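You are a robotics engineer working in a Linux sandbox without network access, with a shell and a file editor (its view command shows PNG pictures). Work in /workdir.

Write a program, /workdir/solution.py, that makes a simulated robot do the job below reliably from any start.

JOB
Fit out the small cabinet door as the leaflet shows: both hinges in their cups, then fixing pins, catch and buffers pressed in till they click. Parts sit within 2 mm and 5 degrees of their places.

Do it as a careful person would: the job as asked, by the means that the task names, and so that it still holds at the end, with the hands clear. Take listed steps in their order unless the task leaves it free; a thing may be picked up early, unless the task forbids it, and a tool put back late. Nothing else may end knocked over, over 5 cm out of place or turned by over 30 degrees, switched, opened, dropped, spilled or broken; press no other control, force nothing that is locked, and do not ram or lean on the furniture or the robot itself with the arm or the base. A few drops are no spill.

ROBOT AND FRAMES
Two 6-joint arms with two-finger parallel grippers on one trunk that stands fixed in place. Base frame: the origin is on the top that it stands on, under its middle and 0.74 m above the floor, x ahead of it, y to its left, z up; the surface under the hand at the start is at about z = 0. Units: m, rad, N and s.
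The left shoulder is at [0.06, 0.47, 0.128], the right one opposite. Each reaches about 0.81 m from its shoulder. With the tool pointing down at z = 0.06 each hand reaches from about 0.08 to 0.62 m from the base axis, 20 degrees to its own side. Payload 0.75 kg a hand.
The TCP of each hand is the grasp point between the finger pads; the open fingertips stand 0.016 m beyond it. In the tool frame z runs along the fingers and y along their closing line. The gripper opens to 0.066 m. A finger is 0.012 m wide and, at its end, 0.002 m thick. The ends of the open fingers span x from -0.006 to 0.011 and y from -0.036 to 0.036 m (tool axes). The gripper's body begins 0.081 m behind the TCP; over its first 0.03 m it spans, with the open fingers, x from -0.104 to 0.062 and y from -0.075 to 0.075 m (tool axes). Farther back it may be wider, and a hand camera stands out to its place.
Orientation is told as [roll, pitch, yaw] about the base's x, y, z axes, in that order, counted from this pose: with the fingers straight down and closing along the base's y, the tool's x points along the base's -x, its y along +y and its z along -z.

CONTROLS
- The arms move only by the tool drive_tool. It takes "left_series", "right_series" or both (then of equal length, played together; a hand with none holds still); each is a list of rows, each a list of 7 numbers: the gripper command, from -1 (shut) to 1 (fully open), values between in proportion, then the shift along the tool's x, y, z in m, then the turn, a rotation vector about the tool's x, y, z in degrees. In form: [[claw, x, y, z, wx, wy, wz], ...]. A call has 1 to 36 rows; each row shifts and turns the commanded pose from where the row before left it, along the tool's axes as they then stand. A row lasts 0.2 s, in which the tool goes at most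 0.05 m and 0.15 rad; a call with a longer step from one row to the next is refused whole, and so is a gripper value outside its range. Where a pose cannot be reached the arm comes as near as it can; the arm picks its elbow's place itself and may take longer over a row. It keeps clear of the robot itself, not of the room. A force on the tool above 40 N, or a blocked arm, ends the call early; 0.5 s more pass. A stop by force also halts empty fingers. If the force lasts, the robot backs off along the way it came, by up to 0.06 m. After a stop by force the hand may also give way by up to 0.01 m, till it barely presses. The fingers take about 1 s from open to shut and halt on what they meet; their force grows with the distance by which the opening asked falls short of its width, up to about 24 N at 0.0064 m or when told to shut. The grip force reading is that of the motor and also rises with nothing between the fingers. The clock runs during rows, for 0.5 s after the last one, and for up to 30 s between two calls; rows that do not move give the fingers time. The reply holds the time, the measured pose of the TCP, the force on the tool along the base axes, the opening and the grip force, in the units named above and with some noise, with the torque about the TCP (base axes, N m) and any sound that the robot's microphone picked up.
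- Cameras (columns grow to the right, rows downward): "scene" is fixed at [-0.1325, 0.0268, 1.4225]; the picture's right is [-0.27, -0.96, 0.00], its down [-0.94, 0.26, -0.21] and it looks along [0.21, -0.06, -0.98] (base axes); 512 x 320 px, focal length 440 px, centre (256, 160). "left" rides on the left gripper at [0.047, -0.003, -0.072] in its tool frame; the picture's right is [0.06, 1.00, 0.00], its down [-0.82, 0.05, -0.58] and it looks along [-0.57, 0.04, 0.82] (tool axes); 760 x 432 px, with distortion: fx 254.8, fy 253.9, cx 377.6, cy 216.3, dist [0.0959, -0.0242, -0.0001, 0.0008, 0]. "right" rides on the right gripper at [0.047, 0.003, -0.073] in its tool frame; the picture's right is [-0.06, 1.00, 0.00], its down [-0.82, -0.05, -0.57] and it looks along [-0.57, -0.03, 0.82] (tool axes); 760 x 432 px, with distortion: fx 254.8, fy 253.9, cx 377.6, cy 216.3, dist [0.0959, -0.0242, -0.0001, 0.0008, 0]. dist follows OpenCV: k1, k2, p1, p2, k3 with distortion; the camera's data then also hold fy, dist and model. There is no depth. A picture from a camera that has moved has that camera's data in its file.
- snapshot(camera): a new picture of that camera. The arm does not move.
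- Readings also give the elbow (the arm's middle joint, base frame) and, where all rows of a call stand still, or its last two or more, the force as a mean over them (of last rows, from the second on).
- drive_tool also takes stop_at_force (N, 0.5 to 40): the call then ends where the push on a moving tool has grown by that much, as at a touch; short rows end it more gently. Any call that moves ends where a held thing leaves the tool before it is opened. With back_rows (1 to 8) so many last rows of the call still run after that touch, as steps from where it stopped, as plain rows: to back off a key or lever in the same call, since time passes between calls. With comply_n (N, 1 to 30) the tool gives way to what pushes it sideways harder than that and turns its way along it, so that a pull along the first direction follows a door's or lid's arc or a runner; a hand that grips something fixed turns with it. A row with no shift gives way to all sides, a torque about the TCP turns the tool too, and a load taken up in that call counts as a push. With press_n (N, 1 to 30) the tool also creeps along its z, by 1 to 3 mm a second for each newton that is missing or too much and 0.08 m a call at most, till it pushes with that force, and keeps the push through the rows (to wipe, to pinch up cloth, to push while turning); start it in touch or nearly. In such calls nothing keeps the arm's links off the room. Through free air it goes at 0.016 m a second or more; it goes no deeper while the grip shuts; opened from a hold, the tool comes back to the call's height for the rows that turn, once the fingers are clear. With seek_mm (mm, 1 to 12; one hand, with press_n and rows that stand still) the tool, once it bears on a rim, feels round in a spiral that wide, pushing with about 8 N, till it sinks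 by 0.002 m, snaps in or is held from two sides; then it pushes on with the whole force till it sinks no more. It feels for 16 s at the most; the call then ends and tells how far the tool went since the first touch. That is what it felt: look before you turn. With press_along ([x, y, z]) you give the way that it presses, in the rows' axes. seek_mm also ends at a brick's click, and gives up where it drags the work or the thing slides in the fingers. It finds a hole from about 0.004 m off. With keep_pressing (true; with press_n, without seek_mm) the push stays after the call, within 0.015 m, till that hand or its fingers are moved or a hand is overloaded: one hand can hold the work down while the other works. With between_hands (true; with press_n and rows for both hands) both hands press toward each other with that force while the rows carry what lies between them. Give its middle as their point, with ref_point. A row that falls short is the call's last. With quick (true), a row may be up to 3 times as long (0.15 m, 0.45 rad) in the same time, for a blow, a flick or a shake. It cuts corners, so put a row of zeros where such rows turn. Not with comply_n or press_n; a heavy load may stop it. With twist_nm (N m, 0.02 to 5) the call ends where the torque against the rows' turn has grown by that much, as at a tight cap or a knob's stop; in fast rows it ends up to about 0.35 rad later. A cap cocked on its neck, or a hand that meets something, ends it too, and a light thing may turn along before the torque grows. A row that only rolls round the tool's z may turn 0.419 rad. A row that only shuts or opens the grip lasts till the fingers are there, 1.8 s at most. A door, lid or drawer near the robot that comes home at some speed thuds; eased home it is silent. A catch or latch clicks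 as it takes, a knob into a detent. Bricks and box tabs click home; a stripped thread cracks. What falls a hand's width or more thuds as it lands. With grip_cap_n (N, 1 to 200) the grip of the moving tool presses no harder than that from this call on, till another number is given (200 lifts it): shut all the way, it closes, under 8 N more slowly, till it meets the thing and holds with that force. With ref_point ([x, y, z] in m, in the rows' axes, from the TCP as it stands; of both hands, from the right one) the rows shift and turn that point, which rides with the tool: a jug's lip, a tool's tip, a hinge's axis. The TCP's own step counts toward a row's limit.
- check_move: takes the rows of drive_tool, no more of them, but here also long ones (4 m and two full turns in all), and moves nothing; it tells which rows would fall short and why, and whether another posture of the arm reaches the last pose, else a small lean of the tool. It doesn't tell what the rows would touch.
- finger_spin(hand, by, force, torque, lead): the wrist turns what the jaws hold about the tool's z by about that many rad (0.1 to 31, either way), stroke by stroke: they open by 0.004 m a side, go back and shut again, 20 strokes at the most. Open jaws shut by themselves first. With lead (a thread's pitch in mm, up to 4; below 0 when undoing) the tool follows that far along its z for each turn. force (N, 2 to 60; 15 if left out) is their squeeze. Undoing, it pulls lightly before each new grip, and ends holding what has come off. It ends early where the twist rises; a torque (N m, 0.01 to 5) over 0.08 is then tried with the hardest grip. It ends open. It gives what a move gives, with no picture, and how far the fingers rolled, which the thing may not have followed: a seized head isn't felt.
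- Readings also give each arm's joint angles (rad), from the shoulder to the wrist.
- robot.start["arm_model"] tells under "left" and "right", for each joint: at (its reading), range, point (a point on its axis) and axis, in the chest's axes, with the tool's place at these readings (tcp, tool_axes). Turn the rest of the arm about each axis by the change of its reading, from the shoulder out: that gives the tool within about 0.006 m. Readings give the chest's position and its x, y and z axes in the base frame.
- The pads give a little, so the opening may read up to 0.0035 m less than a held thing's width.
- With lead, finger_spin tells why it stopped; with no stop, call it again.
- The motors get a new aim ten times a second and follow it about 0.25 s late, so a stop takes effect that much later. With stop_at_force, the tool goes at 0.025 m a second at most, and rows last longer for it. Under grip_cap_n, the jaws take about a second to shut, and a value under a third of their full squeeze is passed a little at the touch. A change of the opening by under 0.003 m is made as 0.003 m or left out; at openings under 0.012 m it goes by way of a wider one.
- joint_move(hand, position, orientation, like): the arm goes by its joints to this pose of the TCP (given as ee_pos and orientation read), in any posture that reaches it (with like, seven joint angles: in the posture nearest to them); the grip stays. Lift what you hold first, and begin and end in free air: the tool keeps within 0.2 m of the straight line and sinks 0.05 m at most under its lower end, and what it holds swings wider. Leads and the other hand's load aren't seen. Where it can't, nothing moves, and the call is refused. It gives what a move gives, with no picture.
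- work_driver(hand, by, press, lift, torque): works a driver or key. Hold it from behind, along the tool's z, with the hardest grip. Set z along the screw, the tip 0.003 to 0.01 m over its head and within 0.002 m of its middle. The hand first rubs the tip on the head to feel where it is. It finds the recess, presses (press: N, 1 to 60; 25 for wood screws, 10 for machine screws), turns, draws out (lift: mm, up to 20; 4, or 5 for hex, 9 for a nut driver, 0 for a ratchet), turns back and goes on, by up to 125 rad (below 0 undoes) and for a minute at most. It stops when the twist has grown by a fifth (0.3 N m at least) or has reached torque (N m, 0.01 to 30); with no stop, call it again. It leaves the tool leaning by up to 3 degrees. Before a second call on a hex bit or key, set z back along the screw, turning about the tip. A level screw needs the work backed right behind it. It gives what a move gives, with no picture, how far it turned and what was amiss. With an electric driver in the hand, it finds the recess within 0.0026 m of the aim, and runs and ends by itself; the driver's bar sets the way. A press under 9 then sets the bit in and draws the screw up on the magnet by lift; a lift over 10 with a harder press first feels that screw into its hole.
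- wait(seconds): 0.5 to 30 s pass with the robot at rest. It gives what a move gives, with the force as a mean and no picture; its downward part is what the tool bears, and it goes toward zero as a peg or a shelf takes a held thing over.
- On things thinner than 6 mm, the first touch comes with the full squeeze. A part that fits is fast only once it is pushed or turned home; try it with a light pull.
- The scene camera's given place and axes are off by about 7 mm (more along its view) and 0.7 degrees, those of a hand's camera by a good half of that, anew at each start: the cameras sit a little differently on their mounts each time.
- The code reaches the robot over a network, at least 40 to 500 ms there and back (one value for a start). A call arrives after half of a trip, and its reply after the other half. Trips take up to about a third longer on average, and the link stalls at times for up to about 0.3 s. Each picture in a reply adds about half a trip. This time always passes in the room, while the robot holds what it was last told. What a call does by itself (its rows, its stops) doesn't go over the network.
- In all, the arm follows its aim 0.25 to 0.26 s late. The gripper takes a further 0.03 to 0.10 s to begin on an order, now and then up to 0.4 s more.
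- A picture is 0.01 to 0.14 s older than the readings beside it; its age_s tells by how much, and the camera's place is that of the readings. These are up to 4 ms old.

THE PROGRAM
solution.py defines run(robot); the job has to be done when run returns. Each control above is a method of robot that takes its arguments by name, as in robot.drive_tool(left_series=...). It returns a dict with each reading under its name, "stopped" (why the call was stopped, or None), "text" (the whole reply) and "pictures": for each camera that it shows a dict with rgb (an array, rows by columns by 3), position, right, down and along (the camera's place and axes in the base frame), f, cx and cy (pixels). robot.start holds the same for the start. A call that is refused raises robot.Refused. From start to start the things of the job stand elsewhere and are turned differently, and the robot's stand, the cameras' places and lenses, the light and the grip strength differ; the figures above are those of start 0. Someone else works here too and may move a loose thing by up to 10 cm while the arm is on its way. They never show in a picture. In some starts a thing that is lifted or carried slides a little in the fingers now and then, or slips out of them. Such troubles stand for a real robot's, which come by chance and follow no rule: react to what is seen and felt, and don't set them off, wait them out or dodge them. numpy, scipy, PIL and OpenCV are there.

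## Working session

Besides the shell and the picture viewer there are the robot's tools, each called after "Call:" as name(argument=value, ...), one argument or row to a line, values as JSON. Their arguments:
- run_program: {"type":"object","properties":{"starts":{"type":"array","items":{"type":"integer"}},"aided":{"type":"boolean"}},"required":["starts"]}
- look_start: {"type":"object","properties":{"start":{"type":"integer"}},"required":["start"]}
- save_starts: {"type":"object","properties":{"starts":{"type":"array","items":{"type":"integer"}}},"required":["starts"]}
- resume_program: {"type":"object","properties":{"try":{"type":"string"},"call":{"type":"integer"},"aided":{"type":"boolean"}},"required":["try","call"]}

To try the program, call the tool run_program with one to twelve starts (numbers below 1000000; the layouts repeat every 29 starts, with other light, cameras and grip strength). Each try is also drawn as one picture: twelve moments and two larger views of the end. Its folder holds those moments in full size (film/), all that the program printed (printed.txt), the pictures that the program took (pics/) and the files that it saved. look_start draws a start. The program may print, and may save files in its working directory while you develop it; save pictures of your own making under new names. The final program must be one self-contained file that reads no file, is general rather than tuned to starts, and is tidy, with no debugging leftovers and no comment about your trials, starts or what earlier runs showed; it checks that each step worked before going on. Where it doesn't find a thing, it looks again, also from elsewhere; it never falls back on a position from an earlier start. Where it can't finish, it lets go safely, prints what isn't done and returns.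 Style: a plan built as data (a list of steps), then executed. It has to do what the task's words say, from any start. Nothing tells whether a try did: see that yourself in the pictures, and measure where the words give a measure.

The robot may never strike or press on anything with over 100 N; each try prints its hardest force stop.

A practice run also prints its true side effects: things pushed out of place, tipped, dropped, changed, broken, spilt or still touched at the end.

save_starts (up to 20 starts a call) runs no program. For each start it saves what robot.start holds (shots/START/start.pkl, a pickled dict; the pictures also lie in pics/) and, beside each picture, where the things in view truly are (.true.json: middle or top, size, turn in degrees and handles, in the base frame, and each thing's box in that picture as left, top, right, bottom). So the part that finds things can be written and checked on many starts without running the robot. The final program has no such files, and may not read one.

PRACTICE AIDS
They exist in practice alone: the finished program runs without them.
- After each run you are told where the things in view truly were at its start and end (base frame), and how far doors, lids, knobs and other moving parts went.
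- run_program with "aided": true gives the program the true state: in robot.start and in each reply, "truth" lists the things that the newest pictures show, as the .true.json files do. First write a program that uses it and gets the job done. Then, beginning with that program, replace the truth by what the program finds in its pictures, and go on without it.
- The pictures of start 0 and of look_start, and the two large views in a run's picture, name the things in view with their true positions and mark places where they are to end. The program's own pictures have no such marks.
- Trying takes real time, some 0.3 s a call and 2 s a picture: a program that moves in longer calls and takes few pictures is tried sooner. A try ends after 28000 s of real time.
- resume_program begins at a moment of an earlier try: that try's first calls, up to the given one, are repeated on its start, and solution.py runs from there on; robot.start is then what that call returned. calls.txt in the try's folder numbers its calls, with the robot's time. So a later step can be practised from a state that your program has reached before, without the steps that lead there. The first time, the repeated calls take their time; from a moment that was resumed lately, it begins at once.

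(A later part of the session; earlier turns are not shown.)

```bash
cd /workdir && cat src/50_parts.py
```

```text
# ---------------------------------------------------------------- the parts
# A part's axes: z runs up out of its hole, and the origin is in the face that it is seated on.

@dataclass(eq=False)
class Grip:
    """Where the fingers can close on a part, in millimetres, and how well it holds there."""
    centre: tuple
    axis: np.ndarray
    width: float
    merit: float = 1.0


def round_grips(head, shaft, length, middle):
    """Grips on a round part that lies with its x up, given its diameters; the lesser ones are for tight places."""
    places = ((5.5, head, 1.0), (0, head, 0.45), (10.5, head, 0.4), (-9.5, shaft, 0.3))
    rolls = ((0, 1.0), (13, 0.6), (-13, 0.6), (24, 0.3), (-24, 0.3))
    return ([Grip((0, 0, z), heading((90 + roll) * DEG), width, merit * upright)
             for z, width, merit in places for roll, upright in rolls]
            + [Grip((0, y, middle), UP, length, merit) for y, merit in ((0, 0.4), (2.5, 0.2), (-2.5, 0.2))])


@dataclass(eq=False)
class Kind:
    name: str
    solids: list            # convex pieces, as points
    rests: list             # the ways that it lies on a level face, as turns; the usual one first
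    grips: list             # the first one is the one that it is fitted with
    leans: tuple            # the hand's lean in degrees when it takes the part to fit it
    proud: float = 0.0      # how far it stands out of its seat till it is pressed
    symmetry: int = 1       # in how many turns about its z it looks the same
    faces: list = None      # the pieces that show in a picture, where others mirror the table
    marks: list = ()        # round marks and holes on those faces
    colour: str = "grey"
    tone: tuple = (0, 9)    # how light it looks against the door's white

    def __post_init__(self):
        self.faces = self.faces or self.solids
        self.points = np.concatenate(self.solids)
        self.boxes = np.array([[solid.min(axis=0), solid.max(axis=0)] for solid in self.solids])
        self.corners = np.concatenate([block(*box.T / MM) for box in self.boxes])
        self.middle = (self.points.min(axis=0) + self.points.max(axis=0)) / 2
        self.radius = np.linalg.norm(self.points - self.middle, axis=1).max()
        self.depth, self.top = -self.points[:, 2].min(), self.points[:, 2].max()

    def lying(self, place, yaw, rest=0):
        """The pose with its middle over a place on a level face."""
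        axes = rot(UP * yaw) @ self.rests[rest]
        lift = -np.min(self.points @ axes[2])
        return frame(place + UP * lift - (axes @ self.middle) * [1, 1, 0], axes)

    def righted(self, pose, up=UP):
        """Of the poses that look the same, the one whose x points most nearly up."""
        step = 2 * np.pi / self.symmetry
        return pose @ frame(axes=rot(UP * step * np.round(bearing(up @ pose[:3, :3]) / step)))


ON_SIDE = rot(-Y * np.pi / 2)
FLANGE = np.concatenate([turned([(4.3, 0), (4.3, 2)], x, y, 12) for x in (-15.8, -6.4) for y in (-30.3, 30.3)])
HINGE = Kind("hinge", [turned([(17.5, -11.5), (17.5, 0)]), FLANGE, block((3.6, 55.4), (-8.1, 8.1), (4, 18.8))],
             rests=[np.eye(3), rot(Y * 24 * DEG)],
             grips=[*(Grip((x, 0, 13), Y, 16.2, merit) for x, merit in ((23, 1.0), (36, 0.6), (48, 0.3))),
                    *(Grip((-11.1, y, 1), X, 18, 0.25) for y in (28, -28))],
             leans=(25, 19, 30, 12),
             faces=[block((3.6, 55.4), (-8.1, 8.1), [18.8]), FLANGE],
             marks=[turned([(3.6, 2)], -11, y) for y in (26, -26)] + [turned([(3.9, 18.8)], x) for x in (27.5, 45.4)])
PIN = Kind("pin", [turned([(6, 0), (6, 9), (5.3, 10)]), turned([(3, 0), (3, -9.5), (1.1, -12.6)])],
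           rests=[ON_SIDE], grips=round_grips(12, 6, 22.6, -1.3), leans=(52, 49), proud=0.0065,
           symmetry=360, colour="black", tone=(0, 0.32))
BUFFER = Kind("buffer", [turned([(7.5, 0), (7.5, 8.6), (4, 10.5)]), turned([(4, 0), (4, -7), (2.5, -9)])],
              rests=[ON_SIDE], grips=round_grips(15, 8, 19.5, 0.75), leans=(52, 49), proud=0.0025,
              symmetry=360, tone=(0.36, 0.85))
CATCH_CASE = [block((-8, 8), (-23, 23), (0, 12.4)), *(turned([(2.5, 0), (2.5, -7), (0.8, -10)], 0, y) for y in (16, -16))]
CATCH = Kind("catch", [*CATCH_CASE, block((-5, 5), (-14, 14), (12.4, 13.6))], rests=[ON_SIDE],
             grips=[Grip((0, 0, 7), Y, 46), Grip((0, 0, 6.8), UP, 13.6), Grip((0, 0, 6.2), X, 16),
                    Grip((0, 0, 1), Y, 46, 0.4), Grip((0, 0, 12), Y, 46, 0.4),
                    *(Grip((0, y, 1.8), UP, 23.6, 0.3) for y in (16, -16))],
             leans=(52, 49), proud=0.003, symmetry=2, faces=CATCH_CASE, colour="red")
KINDS = [HINGE, CATCH, BUFFER, PIN]


@dataclass(eq=False)
class Part:
    kind: Kind
    pose: np.ndarray
    match: float = 0.0      # the share of its outline that the pictures bore out

    @property
    def place(self):
        return carry(self.pose, self.kind.middle)

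    @property
    def bodies(self):
        return [carry(self.pose, solid) for solid in self.kind.solids]

    @property
    def bottom(self):
        return carry(self.pose, self.kind.points)[:, 2].min()


def hull(pixels):
    """Indices of the points on their convex outline, in the order that keeps it on the right."""
    return cv2.convexHull(np.float32(pixels), returnPoints=False)[:, 0]


def outline(view, kind, pose):
    """Points of a part that lie on an edge in the picture, and the edge's outward direction there."""
    rings = [piece[hull(view.project(carry(pose, piece)))] for piece in [*kind.faces, *kind.marks]]
    corners = [view.project(carry(pose, ring)) for ring in rings]
    sides = [np.roll(ring, -1, axis=0) - ring for ring in corners]
    normals = [unit(side[:, ::-1] * [1, -1]) for side in sides]
    points, across = [], []
    for index, ring in enumerate(rings):
        lengths = np.r_[0, np.cumsum(np.linalg.norm(sides[index], axis=1))]
        count = int(np.clip(lengths[-1] / 2.5, 8, 90))
        at = np.interp((np.arange(count) + 0.5) / count * lengths[-1], lengths, np.arange(len(lengths)))
        first, share = np.minimum(at.astype(int), len(ring) - 1), at[:, None] % 1
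        spots = ring[first] * (1 - share) + np.roll(ring, -1, axis=0)[first] * share
        beyond = view.project(carry(pose, spots)) + normals[index][first]
        shown = np.ones(count, bool)
        for other in range(len(kind.faces) if index < len(kind.faces) else 0):
            depth = np.einsum("nmi,mi->nm", beyond[:, None] - corners[other], normals[other]).max(axis=1)
            shown &= (depth > 0.5) | (other == index)
        points.append(spots[shown])
        across.append(normals[index][first][shown])
    return np.concatenate(points), np.concatenate(across)


def part_edges(view, kind, pixels, across, reach):
    """Near each pixel of an outline: the offset of the clearest edge, its strength, and if it is in view."""
    offsets = np.arange(-reach - 1.5, reach + 1.6, 0.5)
    spots = pixels[:, None] + offsets[:, None] * across[:, None]
    light, tint = sample(view.light, spots, 0), sample(-2.5 * view.redness if kind.colour == "red" else view.warmth, spots, 0)
    step = (light[:, 4:] - light[:, :-4]) / (light.mean(axis=1, keepdims=True) + 15)
    step = (step if kind.colour == "black" else np.abs(step)) + 1.2 * (tint[:, 4:] - tint[:, :-4])
    rows = np.arange(len(pixels))
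    peak = 1 + np.argmax(step[:, 1:-1] * (1 - 0.4 * (offsets[3:-3] / reach) ** 2), axis=1)
    before, top, after = (step[rows, peak + k] for k in (-1, 0, 1))
    offset = offsets[2:-2][peak] + np.clip(0.25 * (before - after) / np.minimum(before - 2 * top + after, -1e-6), -0.5, 0.5)
    return offset, top, sample(view.free, pixels, 0) > 0.99


def fit_part(views, kind, pose, spread, reach=4.0):
    """Bring a pose onto the edges in some views; spread is how far it may be off, as a 6 x 6 root."""
    guess, bloom = pose, 0.0
    prior = np.diag(np.r_[np.zeros(6), 0.4 ** -2])
    prior[:6, :6] = np.linalg.inv(spread @ spread.T)
    for reach in np.round(np.geomspace(reach, 2, 2 + int(reach / 2)) * 2) / 2:
        seen = []
        for view in views:
            points, across = outline(view, kind, pose)
            pixels = view.project(carry(pose, points))
            offset, strength, shown = part_edges(view, kind, pixels, across, reach)
            seen.append((view, points[shown], (pixels + offset[:, None] * across)[shown], across[shown],
                         ramp(strength[shown], 0.03, 0.12), shown.mean()))

        def misses(change):
            moved = nudged(pose, change[:6])
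            return np.concatenate([np.sum((view.project(carry(moved, points)) - edges) * across, axis=1)
                                   for view, points, edges, across, *_ in seen]) + bloom + change[6]

        clear = np.concatenate([entry[4] for entry in seen])
        if len(clear) < 8:
            return Part(kind, guess)
        for tolerance in reach / np.array([2, 3, 4]):
            miss, slope = gradient(misses, 7)
            trust = 0.5 * clear / (1 + (miss / tolerance) ** 2) / tolerance ** 2
            step = -np.linalg.solve(slope.T @ (slope * trust[:, None]) + prior,
                                    slope.T @ (trust * miss) + prior @ np.r_[twist_between(guess, pose), bloom])
            pose, bloom = nudged(pose, step[:6]), bloom + step[6]
    in_view = max(entry[5] for entry in seen)
    return Part(kind, pose, np.mean(clear * (np.abs(miss) < 1.0)) * ramp(in_view, 0.2, 0.8))


def silhouette(view, kind, pose):
    return [cv2.convexHull(np.float32(view.project(carry(pose, face)))) for face in kind.faces]


def likeness(view, kind, on_door):
    """For each pixel, from 0 to 1, how much it looks like this kind of part and not like what lies under it."""
    if kind.colour == "red":
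        return ramp(view.redness, 0.04, 0.10) * view.free
    white = morphed(view.light, cv2.MORPH_CLOSE, 61) + 1
    if kind.colour == "black":
        stands_out = ramp(view.light / white, 0.93, 0.78)
    elif kind is HINGE:
        rough = ramp(morphed(view.light, cv2.MORPH_GRADIENT, 3) / white, 0.04, 0.08)
        stands_out = morphed(rough * on_door * view.free, cv2.MORPH_CLOSE, 15)
    else:
        crisp = convex_patches((view.crispness > 0.018) * morphed(on_door * view.free, cv2.MORPH_ERODE, 13), 8)
        stands_out = morphed(convex_patches(morphed(crisp, cv2.MORPH_DILATE, 15), 0), cv2.MORPH_ERODE, 19)
    grey = ramp(view.warmth, 0.32, 0.16) * ramp(view.redness, -0.14, -0.08)
    return (grey * np.where(on_door, stands_out, 1) * view.free).astype(np.float32)


def edge_field(light):
    """The edges' directions as doubled angles, so that their sign does not count."""
    slope = slopes(light)
    doubled = (slope / (np.abs(slope) + 1e-6)) ** 2 * ramp(np.abs(slope) / (light + 15), 0.01, 0.04)
    return cv2.GaussianBlur(np.dstack([doubled.real, doubled.imag]).astype(np.float32), (0, 0), 1.5)


def match_blob(view, kind, features, box, level):
    """The lying poses that best explain the patch in a box of the picture, each with its score."""
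    centre = box[:2] + box[2:] / 2
    found = []
    for rest, yaw in itertools.product(range(len(kind.rests)), np.arange(0, 360, 10 if kind is HINGE else 15) * DEG):
        pose = kind.lying(UP * level, yaw, rest)
        height = carry(pose, np.concatenate(kind.faces).mean(axis=0))[2]
        start = view.on_level(centre, height)
        pose = shifted(pose, start * [1, 1, 0])
        shapes = silhouette(view, kind, pose)
        corners = np.concatenate(shapes)[:, 0]
        low = np.floor(corners.min(axis=0)) - 5
        size = np.int32(corners.max(axis=0) - low + 6)
        if size.max() > 360:
            continue
        inside = np.zeros(size[::-1], np.float32)
        for shape in shapes:
            cv2.fillPoly(inside, [np.int32((shape - low) * 16)], 1, shift=4)
        around = cv2.dilate(inside, np.ones((7, 7))) - inside
        edges = edge_field(100 * inside + 50)
        template = np.dstack([inside / inside.sum() - 0.7 * around / around.sum(), 0.6 * edges / np.sum(edges ** 2)])
        play = np.int32(np.abs(box[2:] - size + 10) / 2 + 0.12 * size + 2)
        window = cv2.warpAffine(features, np.c_[np.eye(2), play - low], tuple(size + 2 * play), flags=cv2.INTER_NEAREST)
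        _, score, _, shift = cv2.minMaxLoc(cv2.matchTemplate(window, template, cv2.TM_CCORR))
        found.append((score, shifted(pose, view.on_level(centre + shift - play, height) - start)))
    return sorted(found, key=lambda entry: -entry[0])


def resemblance(view, part, like):
    """How well the pixels within a part's outline suit it, from 0 to 1."""
    shapes = silhouette(view, part.kind, part.pose)
    inside = view.filled(shapes) * view.free > 0
    around = (view.filled(shapes, 14) - view.filled(shapes, 6)) * view.free > 0
    if not inside.any() or not around.any():
        return 0.0
    white = view.light * np.where(view.warmth > 0.2, np.where(view.redness < -0.05, 1.4, 2.2), 1)
    tone = np.median(view.light[inside]) / (np.percentile(white[around], 65) + 1)
    darkest, lightest = part.kind.tone
    return (ramp(like[inside].mean(), 0.3, 0.7)
            * ramp(tone, darkest - 0.15, darkest) * ramp(tone, lightest + 0.15, lightest))


def best_first(parts):
    return sorted(parts, key=lambda part: -part.match)


def distinct(parts):
    """Of parts that take up the same room, only the first."""
    def clash(first, second):
        return (np.linalg.norm((first.place - second.place)[:2]) < 0.009
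                or box_distance(carry(inverse(first.pose), second.place[None]), first.kind.boxes)[0] < 0.004)

    kept = []
    for part in parts:
        if not any(clash(other, part) for other in kept):
            kept.append(part)
    return kept


def levelled(part, level):
    """The part lying flat on a level face where it nearly does; else None."""
    for rest in part.kind.rests:
        tilt = np.cross(part.pose[:3, :3] @ rest[2], UP)
        pose = nudged(part.pose, np.r_[0, 0, 0, tilt])
        pose = shifted(pose, part.place - carry(pose, part.kind.middle))
        gap = Part(part.kind, pose).bottom - level
        if np.linalg.norm(tilt) * part.kind.radius < 0.0025 and abs(gap) < 0.0025:
            return shifted(pose, -UP * gap)
    return None


def find_parts(view, door, wanted, kinds):
    """The parts that lie loose in a view, at places for which wanted(place) holds."""
    on_door = view.filled([view.around(carry(door, DOOR_RIM))], 2)
    edges = edge_field(view.light) * (view.free * ramp(view.crispness, 0.004, 0.014))[..., None]
    found = []
    for kind in kinds:
        like = likeness(view, kind, on_door)
        joined = morphed(morphed(like > 0.6, cv2.MORPH_CLOSE, 9 if kind is HINGE else 1), cv2.MORPH_OPEN, 4)
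        for *box, area in cv2.connectedComponentsWithStats(np.uint8(joined))[2][1:]:
            box = np.array(box, float)
            centre = box[:2] + box[2:] / 2
            level = DOOR_TOP if over_door(door, view.on_level(centre, DOOR_TOP)) else 0.0
            place = view.on_level(centre, level + 0.008)
            usual = sum(map(cv2.contourArea, silhouette(view, kind, kind.lying(place - UP * 0.008, 0))))
            if not 0.2 < area / (usual + 1) < 4 or not wanted(place):
                continue
            for _ in range(1 + int(area / usual / 1.3)):
                tried = [fit_part([view], kind, pose, leeway(4, 1, 4, 10), 5 if kind is HINGE else 3)
                         for score, pose in match_blob(view, kind, np.dstack([like, edges]), box, level)[:3]
                         if score > 0.45]
                tried = [Part(kind, part.pose, part.match * resemblance(view, part, like)) for part in tried]
                part = max(tried, key=lambda part: part.match, default=None)
                if part is None or part.match < 0.4:
                    break
                like = like * (1 - view.filled(silhouette(view, kind, part.pose), 1))
                found.append(part)
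    return found
```

```bash
cd /workdir && cat src/60_bench.py src/70_plan.py
```

```text
# ---------------------------------------------------------------- the bench

CELL = 0.002
GROUND = np.stack(np.meshgrid(np.arange(-0.1, 0.72, CELL), np.arange(-0.76, 0.76, CELL), [0.0],
                              indexing="ij"), -1)[:, :, 0]
RACK_TOP = 0.018
LEAFLET_HALF = np.array([0.0965, 0.21])
LEAFLET_TOP = 0.265
# The robot's round pieces: radius and height to keep clear of, and the radius that shows at the top.
TRUNK = [(0.05, 0.008, 0.05), (0.045, 2.0, 0.045)]
ARM_FOOT = [(0.107, 0.082, 0.07), (0.064, 0.11, 0.06), (0.04, 0.17, 0.04)]
LINK_RADII = np.array([0.045, 0.04, 0.04, 0.04, 0.04, 0.045, 0.04, 0.032])
FINGER_DEPTHS = (16, 13, 9, 4, -2, -9, -17, -26, -35, -47, -55, -68, -81)
# The gripper's rail, its motor block and its camera, as balls in the tool's axes.
BODY = np.vstack([np.insert(block((-32, 0, 32), np.linspace(-75, 75, 9), (-81, -115)), 3, 0.004, axis=1),
                  np.insert(block((-104, -88, -70, -50), (-25, -8, 8, 25), (-81, -108, -135)), 3, 0.004, axis=1),
                  np.array([[56, -8, -85, 17], [56, 8, -85, 17]]) * MM])


def on_ground(image, points):
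    return sample(image, (points[..., 1::-1] - GROUND[0, 0, 1::-1]) / CELL, 0)


def outside(mask):
    """For each cell of the ground, how far it lies outside a mask; below 0 within it."""
    cells = ndimage.distance_transform_edt(~mask) - ndimage.distance_transform_edt(mask)
    return np.float32(CELL * (cells - 0.5 * np.sign(cells)))


def beside_or_above(aside, above):
    return np.hypot(np.maximum(aside, 0), np.maximum(above, 0)) + np.minimum(np.maximum(aside, above), 0)


class Bench:
    """What stands and lies on the table, as far as it has been seen."""

    def __init__(self, door, arms):
        self.door = door
        self.posts = np.array([(0, 0, *body) for body in TRUNK]
                              + [(*arm.shoulder[:2], *body) for arm in arms for body in ARM_FOOT])
        self.loose, self.fitted = [], []
        self.votes = np.zeros((3, *GROUND.shape[:2]))
        self.leaflet = door @ frame([DOOR_HALF[0] + LEAFLET_HALF[0] + 0.01, 0, -DOOR_TOP])
        self.leaflet_width = 0.34
        self.from_racks = np.ones(GROUND.shape[:2], np.float32)
        self.from_walls = outside(np.abs(GROUND[..., 1]) > 0.58)

    def add(self, view):
        """Let a picture vote on which cells are bare table and which are racks."""
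        yellow = np.float32((view.warmth > 0.3) & (view.redness < -0.05))
        wood = np.float32((view.warmth > 0.25) & (view.redness > -0.08))
        foot, top = view.project(GROUND + UP * 0.002), view.project(GROUND + UP * 0.012)
        steep = view.pose[2, 3] / np.linalg.norm(GROUND - view.pose[:3, 3], axis=2)
        weight = sample(view.free, foot, 0) * sample(view.free, top, 0) * steep ** 8
        self.votes += weight * np.array([np.ones_like(weight), sample(wood, foot, 0),
                                         sample(yellow, foot, 0) * sample(yellow, top, 0)])

    def map_out(self):
        """Turn the votes into racks, walls and the leaflet's place."""
        seen = self.votes[0] > 1e-4
        wood, yellow = self.votes[1:] / (self.votes[0] + 1e-9) > 0.5
        self.from_racks = outside(convex_patches(morphed(yellow, cv2.MORPH_OPEN, 3), 20) & (self.from_rim(GROUND) > 0))
        nearest_seen = tuple(ndimage.distance_transform_edt(~seen, return_distances=False, return_indices=True))
        covered = morphed(~(wood | yellow)[nearest_seen], cv2.MORPH_OPEN, 21) > 0
        walls = covered & (np.abs(GROUND[..., 1]) > 0.5) & (GROUND[..., 0] > 0.22)
        walls[GROUND[:, 0, 0] <= 0.22] = walls[np.abs(GROUND[:, 0, 0] - 0.25).argmin()]
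        self.from_walls = outside(walls | (np.abs(GROUND[..., 1]) > 0.72))
        self.find_leaflet(np.float32(covered) - 0.5)

    def find_leaflet(self, covered):
        """Match the front half of its foot to the covered patch behind the door."""
        grid = np.stack(np.meshgrid(np.arange(-0.021, 0.1, 0.006), np.arange(-0.249, 0.25, 0.006), [0]), -1)
        grid = grid.reshape(-1, 3)
        sign = np.where((grid[:, 0] > 0) & (np.abs(grid[:, 1]) < LEAFLET_HALF[1]), 1.0, -1.0)
        grid[:, 0] -= LEAFLET_HALF[0]
        best = np.r_[self.leaflet[:2, 3] + [0.05, 0], 0]
        for reach in (1.0, 0.2, 0.05):
            tried = best + np.array(list(itertools.product(np.linspace(-reach, reach, 11), repeat=3))) * [0.08, 0.2, 0.3]
            scores = [on_ground(covered, carry(frame([x, y, 0], rot(UP * yaw)), grid)) @ sign for x, y, yaw in tried]
            best = tried[np.argmax(scores)]
        self.leaflet, self.leaflet_width = frame([*best[:2], 0], rot(UP * best[2])), LEAFLET_HALF[1]

    def from_rim(self, points):
        """How far points lie outside the door's outline."""
        return np.max(np.abs(carry(inverse(self.door), points)[..., :2]) - DOOR_HALF, axis=-1)

    def level(self, points):
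        """The height of the face under points."""
        return np.where(self.from_rim(points) < 0, DOOR_TOP, 0.0)

    def from_leaflet(self, points):
        x, y, z = np.abs(carry(inverse(self.leaflet), points)).T
        slope = unit(np.array([LEAFLET_TOP, LEAFLET_HALF[0]]))
        return beside_or_above(y - self.leaflet_width,
                               np.maximum((x - LEAFLET_HALF[0]) * slope[0] + z * slope[1], z - LEAFLET_TOP))

    def from_tall(self, points):
        """How far points are from the walls and the leaflet, less a margin."""
        return np.minimum(on_ground(self.from_walls, points), self.from_leaflet(points)) - 0.004

    def from_robot(self, points):
        """How far points are from the robot's trunk and the feet of its arms."""
        aside = np.linalg.norm(points[:, None, :2] - self.posts[:, :2], axis=2) - self.posts[:, 2]
        return beside_or_above(aside, points[:, 2:] - self.posts[:, 3]).min(axis=1)

    def from_low(self, points, ignore=()):
        """How far points are from the racks, the door's sides and the parts."""
        rim = self.from_rim(points)
        distance = np.minimum(beside_or_above(on_ground(self.from_racks, points), points[:, 2] - RACK_TOP),
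                              np.where(rim > 0, beside_or_above(rim, points[:, 2] - DOOR_TOP), 1))
        for part in self.loose + self.fitted:
            near = np.linalg.norm(points - part.place, axis=1) < part.kind.radius + 0.04
            if near.any() and part.match > 0.5 and part not in ignore:
                apart = box_distance(carry(inverse(part.pose), points[near]), part.kind.boxes)
                distance[near] = np.minimum(distance[near], apart)
        return distance

    def bodies(self):
        """The leaflet and the robot's fixed pieces, each as points on a convex body."""
        heights = np.linspace(0, 1, 12)
        leaflet = np.array([(side * (1 - up) * LEAFLET_HALF[0], y * LEAFLET_HALF[1], up * LEAFLET_TOP)
                            for side in (1, -1) for y in np.linspace(-1, 1, 9) for up in heights])
        posts = [turned(np.linspace((radius - 4, 0), (shown, min(top, 400)), 12), x, y)
                 for x, y, radius, top, shown in self.posts / MM]
        return [carry(self.leaflet, leaflet), *posts]

    def could_lie(self, place):
        """Whether a loose part could be at this place."""
        point = np.r_[place[:2], 0.004][None]
        return -0.03 < place[0] < 0.66 and self.from_tall(point)[0] > 0.002 and self.from_robot(point)[0] > -0.002

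    def clearance(self, arm, q, width, held=None, ignore=()):
        """How much room the arm has to spare; its fingertips may come close to the face under them."""
        elbow, wrist, tool = arm.links(q)
        corner = arm.shoulder + rot(UP * q[0]) @ rot(Y * q[1]) @ UP * arm.upper * np.cos(arm.crook)
        links = np.vstack([np.linspace(elbow, wrist, 6), (wrist + tool[:3, 3] - 0.13 * tool[:3, 2]) / 2, corner])
        links = carry(arm.base_error(arm.calibration), links)
        spare = np.min(np.minimum(self.from_tall(links), links[:, 2] - 0.03) - LINK_RADII)

        fingers = np.concatenate([finger_points(width, side, FINGER_DEPTHS, 4) for side in (1, -1)])
        load = carry(held.pose, held.kind.corners) if held else np.zeros((0, 3))
        points = carry(arm.true_pose(q), np.concatenate([fingers, load, BODY[:, :3]]))
        points[:len(fingers), 2] += 0.004 * (fingers[:, 2] > 0.008)
        distance = np.min([points[:, 2] - self.level(points), self.from_tall(points), self.from_robot(points),
                           self.from_low(points, ignore)], axis=0)
        return min(spare, np.min(distance - np.r_[np.zeros(len(fingers) + len(load)), BODY[:, 3]]))


# ---------------------------------------------------------------- choosing poses and ways

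HOVER = 0.022               # how far over its work the hand stops to look
RELEASE_GAP = 0.004
# Bends of the shoulder and the elbow that lift a way over what is under it, the smallest first.
DETOURS = sorted((np.array([0, shoulder, elbow, 0, 0, 0]) for shoulder in (0, -0.07, -0.15, -0.3, -0.5, 0.15)
                  for elbow in (0, -0.08, -0.18, -0.35, -0.6, 0.2)), key=np.linalg.norm)


def ranked(options):
    """The options that have a score above zero in their first place, the best first."""
    return sorted((option for option in options if option[0] > 0), key=lambda option: -option[0])


def fingertip_height(tool, width):
    return min(carry(tool, finger_points(width, side, (16,)))[:, 2].min() for side in (1, -1))


@dataclass(eq=False)
class Hold:
    """One way for an arm to take a part."""
    arm: Arm
    grip: Grip
    flip: int
    lean: float
    gap: float

    @property
    def opening(self):
        return self.grip.width * MM + 2 * self.gap

    def tool(self, part):
        across = self.flip * part.pose[:3, :3] @ self.grip.axis
        down = unit(across[2] * across - UP)
        axes = np.c_[np.cross(across, down), across, down] @ rot(-Y * self.lean)
        contact = np.array([3 + 4 * self.lean, 0, 10]) * MM
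        tool = frame(carry(part.pose, np.array(self.grip.centre) * MM) - axes @ contact, axes)
        return shifted(tool, UP * max(0, part.bottom + 0.0012 - fingertip_height(tool, self.opening)))

    def held(self, part):
        """The part in the tool's axes."""
        return Part(part.kind, part.kind.righted(inverse(self.tool(part)) @ part.pose, -UP))


class Planner:
    """Lists what the arms can do on the bench, the easiest way first."""

    def __init__(self, bench, arms):
        self.bench, self.arms = bench, arms

    def ease(self, arm, tool, width, rise=0.0, ignore=(), room=0.006):
        """From 0 to 1, how freely the arm takes a pose, and the one that much over it."""
        joints = [arm.joints_for(shifted(tool, UP * height)) for height in {0.0, rise}]
        slack = ramp(min(map(arm.slack, joints)), 0.01, 0.15)
        return slack and np.sqrt(slack) * ramp(min(self.bench.clearance(arm, q, width, ignore=ignore)
                                                   for q in joints), 0.0005, room)

    def route(self, arm, goal, width, held=None):
        """The lowest way to some joint positions that keeps clear of things; None where there is none."""
        def room(q):
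            return self.bench.clearance(arm, q, width, held) if arm.slack(q) > -0.04 else -1.0

        shares = np.linspace(0, 1, 2 * len(arm.joint_line(arm.q, goal)) + 6)
        line = arm.q + shares[:, None] * (goal - arm.q)
        arch = np.sin(np.pi * shares) ** 0.8
        ends = np.interp(shares, [0, 0.15, 0.85, 1], [min(room(arm.q), 0.012), 0.012, 0.012, min(room(goal), 0.012)])
        for give, detour in itertools.product((0.002, 0.008), DETOURS):
            path = line + arch[:, None] * detour
            if all(room(path[k]) > ends[k] - give for k in np.argsort(-arch)):
                return arm.in_rows(path)
        return None

    def viewpoints(self, place, distance, arms, wish):
        """Tool poses that show a place from some distance; wish(arm, axes, ray) rates each from 0 to 1."""
        options = []
        for arm, azimuth, lean in itertools.product(arms, range(0, 360, 20), (12, 0, -12, -24, -36, -48, 25)):
            axes = tool_axes(bearing(place - arm.shoulder) + azimuth * DEG, lean * DEG)
            ray = axes @ rot(-Y * 12 * DEG) @ UP
            tool = frame(place - distance * ray - axes @ arm.mount()[:3, 3], axes)
            rating = wish(arm, axes, ray)
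            options.append((rating and rating * self.ease(arm, tool, OPENING, room=0.015), arm, tool))
        return ranked(options)

    def pickings(self, part, holds):
        return ranked((hold.grip.merit * self.ease(hold.arm, hold.tool(part), hold.opening, HOVER), hold)
                      for hold in holds)

    def fetchings(self, part):
        """Ways to take a part in order to move it."""
        options = []
        level = [grip for grip in part.kind.grips if abs(part.pose[2, :3] @ grip.axis) < 0.6]
        for grip in sorted(level, key=lambda grip: -grip.merit):
            if sum(score > grip.merit for score, _ in options) >= 6:
                break
            for arm, flip, lean in itertools.product(self.arms, (1, -1), (0, 12, -12, 24, -24, 36, -34, 48, -42)):
                holds = [Hold(arm, grip, flip, lean * DEG, gap * MM) for gap in (6.5, 4, 2.5)]
                options += [(score * np.cos(lean * DEG) ** 2, hold) for score, hold in self.pickings(part, holds)[:1]]
        return ranked(options)

    def seatings(self, arm, held, seat, width, ignore=()):
        """Ways to bring a held part to its seat, each as the seat's pose turned to suit."""
        options = []
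        for turn in np.arange(0, 360, max(15, 360 // held.kind.symmetry)) * DEG:
            goal = seat @ frame(axes=rot(UP * turn))
            tool = goal @ inverse(held.pose)
            tool = shifted(tool, UP * stop_height(tool, goal))
            options.append((self.ease(arm, tool, width + 2 * RELEASE_GAP, 0.03, ignore), goal))
        return ranked(options)

    def fitting_holds(self, part, seat):
        """The holds in which an arm can bring a part of this kind to a seat."""
        options = []
        for arm, (rank, lean) in itertools.product(self.arms, enumerate(part.kind.leans)):
            hold = Hold(arm, part.kind.grips[0], 1, lean * DEG, 0.0065)
            ways = self.seatings(arm, hold.held(Part(part.kind, part.kind.lying(np.zeros(3), 0))), seat,
                                 hold.grip.width * MM, [part])
            options.append((ways[0][0] * 0.9 ** rank if ways else 0, hold))
        return ranked(options)

    def spots(self, part, holds):
        """Free poses on the door for a part to lie in, rated by how well one of the holds takes it there."""
        options = []
        for x, y in itertools.product((-0.01, -0.04, 0.015), (0, -0.055, 0.055)):
            lying = [Part(part.kind, self.bench.door @ part.kind.lying(np.array([x, y, 0]), yaw))
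                     for yaw in np.arange(0, 360, 15) * DEG]
            scores = np.array([max((score * self.ease(hold.arm, hold.tool(spot), hold.opening, HOVER, [part])
                                    for score, hold in holds[:2]), default=0) for spot in lying])
            for spot, score in zip(lying, ndimage.minimum_filter1d(scores, 3, mode="wrap") + 0.3 * scores):
                room = self.bench.from_low(carry(spot.pose, spot.kind.corners), [part]).min()
                options.append(((score + 0.02) * ramp(room, 0.004, 0.02) * (1 - np.hypot(x, y)), spot.pose))
        return ranked(options)

    def placings(self, arm, held, width, spots, ignore=()):
        """Ways to lay a held part down in one of the spots."""
        options = [(0, None)]
        for score, spot in spots:
            if score > 0.7 * max(option[0] for option in options):
                tool = spot @ inverse(held.pose)
                options.append((score * self.ease(arm, tool, width + 2 * RELEASE_GAP, HOVER, ignore), spot))
        return ranked(options)

    def pressings(self, top):
        """Tool poses with the shut fingertips on a point."""
        options = []
        for arm, azimuth, lean, side in itertools.product(self.arms, range(0, 360, 30), (0, 12, 24), (0, 12, -12, 24, -24)):
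            axes = tool_axes(azimuth * DEG, lean * DEG, side * DEG)
            tool = frame(top - axes @ (np.array([3 + 4.5 * min(lean / 12, 1), 0, 16]) * MM), axes)
            upright = (-axes[2, 2]) ** 6 * (1 - 0.01 * lean)
            options.append((upright * self.ease(arm, shifted(tool, UP * 0.004), 0.0, 0.03), arm, tool))
        return ranked(options)


def stop_height(tool, seat):
    """How far short of its seat a part has to be let go, for the fingertips to stay off the face."""
    return max(0.0, seat[2, 3] + 0.0012 - fingertip_height(tool, 0.02))
```

```bash
cd /workdir && cat src/80_eyes.py
```

```text
# ---------------------------------------------------------------- moving and looking

# Poses from which the left hand sights the door to calibrate itself; the right one mirrors them.
# Each is a place, then azimuth, lean, side lean and roll in degrees.
CALIBRATION_POSES = [((0.25, 0.17, 0.22), 50, 0, 0, 0), ((0.27, 0.08, 0.13), 62, -12, 0, 0),
                     ((0.25, 0.04, 0.12), 60, 30, 0, 0), ((0.30, 0.05, 0.13), 60, 0, 0, -70),
                     ((0.24, 0.04, 0.13), 60, 10, -25, 40), ((0.30, 0.05, 0.13), 55, 10, 25, 0),
                     ((0.27, -0.02, 0.15), 60, 35, 0, 150), ((0.27, 0.02, 0.11), 60, 15, 0, -120)]
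# Places that each hand looks at to survey its half of the table: distance from its shoulder, degrees inward.
SURVEY_PLACES = [(0.28, 5), (0.17, 15), (0.17, 80), (0.28, 45), (0.28, 85), (0.40, 82), (0.52, 76),
                 (0.40, 45), (0.50, 32), (0.52, 8), (0.40, 8)]
DOOR_WHITE = block(np.linspace(-70, 50, 7), np.linspace(-100, 100, 9), [0])


class Eyes:
    """Takes the hands around the bench and keeps track of what their cameras show."""

    def __init__(self, robot):
        self.arms = [Arm(robot, side) for side in ("left", "right")]
        self.bench = self.planner = None
        self.surveys = 0

    def park(self, arm):
        goal = frame([0.30, arm.outward * 0.40, 0.23], tool_axes(-arm.outward * 10 * DEG))
        if np.linalg.norm(twist_between(goal, arm.pose)) < 0.1:
            return
        if self.bench is None:
            arm.follow(arm.joint_line(arm.q, arm.joints_at(goal)))
        elif not self.move(arm, goal):
            raise Trouble(f"the {arm.side} arm finds no way back")

    def move(self, arm, tool, opening=None, then=None):
        """Go to a pose, from which another can be reached; False, with nothing moved, where there is no way."""
        opening = arm.opening if opening is None else opening
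        goals = [arm.joints_for(pose) for pose in (tool, tool if then is None else then)]
        if min(map(arm.slack, goals)) < -0.02:
            return False
        path = self.planner.route(arm, goals[0], arm.width if arm.held else min(opening, arm.width), arm.held)
        if path is None or not arm.allows(path + goals[1:]):
            return False
        arm.drift, arm.opening = np.eye(4), min(opening, arm.opening)
        if not arm.follow(path):
            raise Trouble(f"the {arm.side} arm was stopped on its way")
        if np.linalg.norm((tool - arm.pose)[:3, 3]) > 0.005:
            arm.slide(tool)
        if opening > arm.opening:
            arm.open_to(opening)
        return True

    def travel(self, arm, tool, opening=None, then=None):
        """Move one arm, with the other out of its way."""
        self.park(self.arms[arm is self.arms[0]])
        return self.move(arm, tool, opening, then)

    def calibrate(self):
        """Find the door, and from views of it how each arm and its camera differ from their readings."""
        for arm in self.arms:
            self.park(arm)
        door = None
        for arm in self.arms:
            whites = []
            for place, azimuth, lean, side, roll in CALIBRATION_POSES:
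                axes = tool_axes(-arm.outward * azimuth * DEG, lean * DEG, arm.outward * side * DEG)
                tool = frame(np.array(place) * [1, arm.outward, 1], axes @ rot(UP * arm.outward * roll * DEG))
                if arm.sightings:
                    tool = shifted(tool, (door[:3, 3] - X * 0.3) * [0.6, 0.5, 0])
                while arm.slack(arm.joints_for(tool)) < 0.02:
                    tool = shifted(tool, 0.01 * unit(arm.shoulder - tool[:3, 3]) * [1, 1, 0])
                arm.follow(arm.joint_line(arm.q, arm.joints_at(tool)))
                view = arm.snapshot()
                if not arm.sightings:
                    seen, share = rough_door(view)
                    if share < 0.4:
                        continue
                    door = seen if door is None else door
                    view.pose = door @ inverse(seen) @ view.pose
                doubt = (8 * MM, 2.5 * DEG) if len(arm.sightings) < 3 else (4 * MM, 1.5 * DEG)
                view.pose, information, count = sight_door(view, door, *doubt)
                if count > 50:
                    arm.learn(view, information)
                    pixels = view.project(carry(door, DOOR_WHITE))
                    whites += list(sample(view.rgb, pixels[sample(view.free, pixels, 0) == 1]))
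            self.park(arm)
            if len(arm.sightings) < 5:
                raise Trouble(f"the {arm.side} hand's camera cannot make out the door")
            arm.white = np.median([rgb / rgb.mean() for rgb in whites if 100 < rgb.min() and rgb.max() < 250], axis=0)
        self.bench = Bench(self.anchor(door), self.arms)
        self.planner = Planner(self.bench, self.arms)

    def anchor(self, door):
        """Shift the door, and all that was measured on it, till the shoulders stand where they should."""
        told = np.array([arm.shoulder for arm in self.arms])
        found = told + [arm.calibration[:3] for arm in self.arms]
        turn = rot(UP * wrap(bearing(told[0] - told[1]) - bearing(found[0] - found[1])))
        change = frame((told.mean(axis=0) - turn @ found.mean(axis=0)) * [1, 1, 0], turn)
        for arm in self.arms:
            arm.sightings = [(q, change @ seen, root) for q, seen, root in arm.sightings]
            arm.calibrate()
        return change @ door

    def look(self, arm):
        """A picture; where it shows the door, that tells more exactly where the hand is."""
        view = arm.snapshot()
        parts = self.bench.fitted + self.bench.loose
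        if arm.held:
            parts.append(Part(arm.held.kind, arm.true_pose(view.q) @ arm.held.pose))
        hidden = [view.around(body) for part in parts for body in part.bodies]
        pose, _, count = sight_door(view, self.bench.door, 1.2 * MM, 0.25 * DEG, hidden)
        arm.drift = np.eye(4)
        if count >= 20 and self.bench.from_rim(arm.pose[:3, 3]) < 0.03:
            arm.drift, view.pose = pose @ inverse(view.pose), pose
        return view

    def look_at(self, place, distance, wish, arms=None):
        for _, arm, tool in self.planner.viewpoints(place, distance, arms or self.arms, wish)[:12]:
            if self.travel(arm, tool, OPENING):
                return self.look(arm)
        return None

    def parts_in(self, sights, reach):
        """The loose parts in some views, each within some reach of the place that it was taken of."""
        def search(view, near, kinds, known):
            def wanted(place):
                return (np.linalg.norm(place - near) < reach and unit(place - view.pose[:3, 3])[2] < -0.55
                        and self.bench.could_lie(place))

            view = copy.copy(view)
            bodies = self.bench.bodies() + [body for part in self.bench.fitted + known for body in part.bodies]
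            view.free = view.free * (1 - view.filled([view.around(body) for body in bodies], 2))
            return find_parts(view, self.bench.door, wanted, kinds)

        hinges = distinct(best_first([part for sight in sights for part in search(*sight, [HINGE], [])]))
        return distinct(hinges + best_first([part for sight in sights
                                             for part in search(*sight, [CATCH, BUFFER, PIN], hinges)]))

    def survey(self):
        """Look over the whole table, each time from other places, and list the loose parts anew."""
        farther, around = [(0, 0), (0.05, 18), (-0.04, -10)][self.surveys % 3]
        self.surveys += 1
        views = []
        for arm, (radius, angle) in itertools.product(self.arms, SURVEY_PLACES):
            outward = heading(-arm.outward * min(angle + around, 95) * DEG)
            place = arm.shoulder * [1, 1, 0] + (radius + farther) * outward
            view = self.look_at(place, 0.26, lambda _, axes, ray: ramp(-axes[:, 0] @ outward, 0.3, 1) * ray[2] ** 4, [arm])
            if view:
                self.bench.add(view)
                views.append((view, place))
        self.bench.map_out()
        self.bench.loose = self.parts_in(views, 0.3)

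    def close_view(self, place, distance, unlike=None, arms=None):
        """A look at a place from above or, given another view, from well beside that one."""
        def wish(arm, axes, ray):
            handy = 1 - 0.2 * np.linalg.norm(arm.pose[:3, 3] - place) - 0.02 * np.linalg.norm(axes - arm.pose[:3, :3])
            if unlike is None:
                return handy * ray[2] ** 4
            apart = np.arccos(np.clip(ray @ unit(place - unlike.pose[:3, 3]), -1, 1))
            return handy * ramp(apart, 10 * DEG, 35 * DEG) * ray[2] ** 2

        for farther in (0, 0.04, 0.09):
            view = self.look_at(place, distance + farther, wish, arms)
            if view:
                return view
        raise Trouble("no camera gets near enough")

    def inspect(self, part):
        """Look closely for a loose part where it was last seen, and around there; gives it as it lies now."""
        bench, kind = self.bench, part.kind
        for distance in (0.125, 0.22, 0.125):
            view = self.close_view(part.place, distance + 1.2 * kind.radius)
            found = self.parts_in([(view, part.place)], 0.16)
            bench.loose = distinct(found + [other for other in bench.loose if other is not part])
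            seen = min((other for other in found if other.kind is kind), default=None,
                       key=lambda other: np.linalg.norm(other.place - part.place))
            if seen and distance < 0.2 and np.linalg.norm(seen.place - part.place) < 0.03:
                return self.measure(seen, view)
            if seen is None and distance > 0.2:
                break
            part = seen or part
        raise Trouble(f"the {kind.name} is not where it was seen")

    def measure(self, part, view):
        """Fix a loose part's pose; where it may lean or be tipped, that takes a second view."""
        kind, views = part.kind, [view]
        level = self.bench.level(part.place)
        if not level or part.match < 0.6 or kind is HINGE:
            views.append(self.close_view(part.place, 0.125 + 1.2 * kind.radius, unlike=view))
            guesses = [part.pose] + [kind.lying(part.place * [1, 1, 0] + UP * level, bearing(part.pose[:3, 0]), rest)
                                     for rest in range(2 * (kind is HINGE))]
            seen = best_first([fit_part(views, kind, guess, leeway(3, 4, 15, 8), 7) for guess in guesses])[0]
            part.pose, part.match = kind.righted(seen.pose), seen.match
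        flat = levelled(part, level)
        if flat is not None:
            seen = fit_part(views, kind, flat, leeway(2, 0.1, 0.3, 6), 3)
            part.pose, part.match = seen.pose, seen.match
        if part.match < 0.35:
            self.bench.loose.remove(part)
            raise Trouble(f"what looked like a {kind.name} is none")
        return part
```

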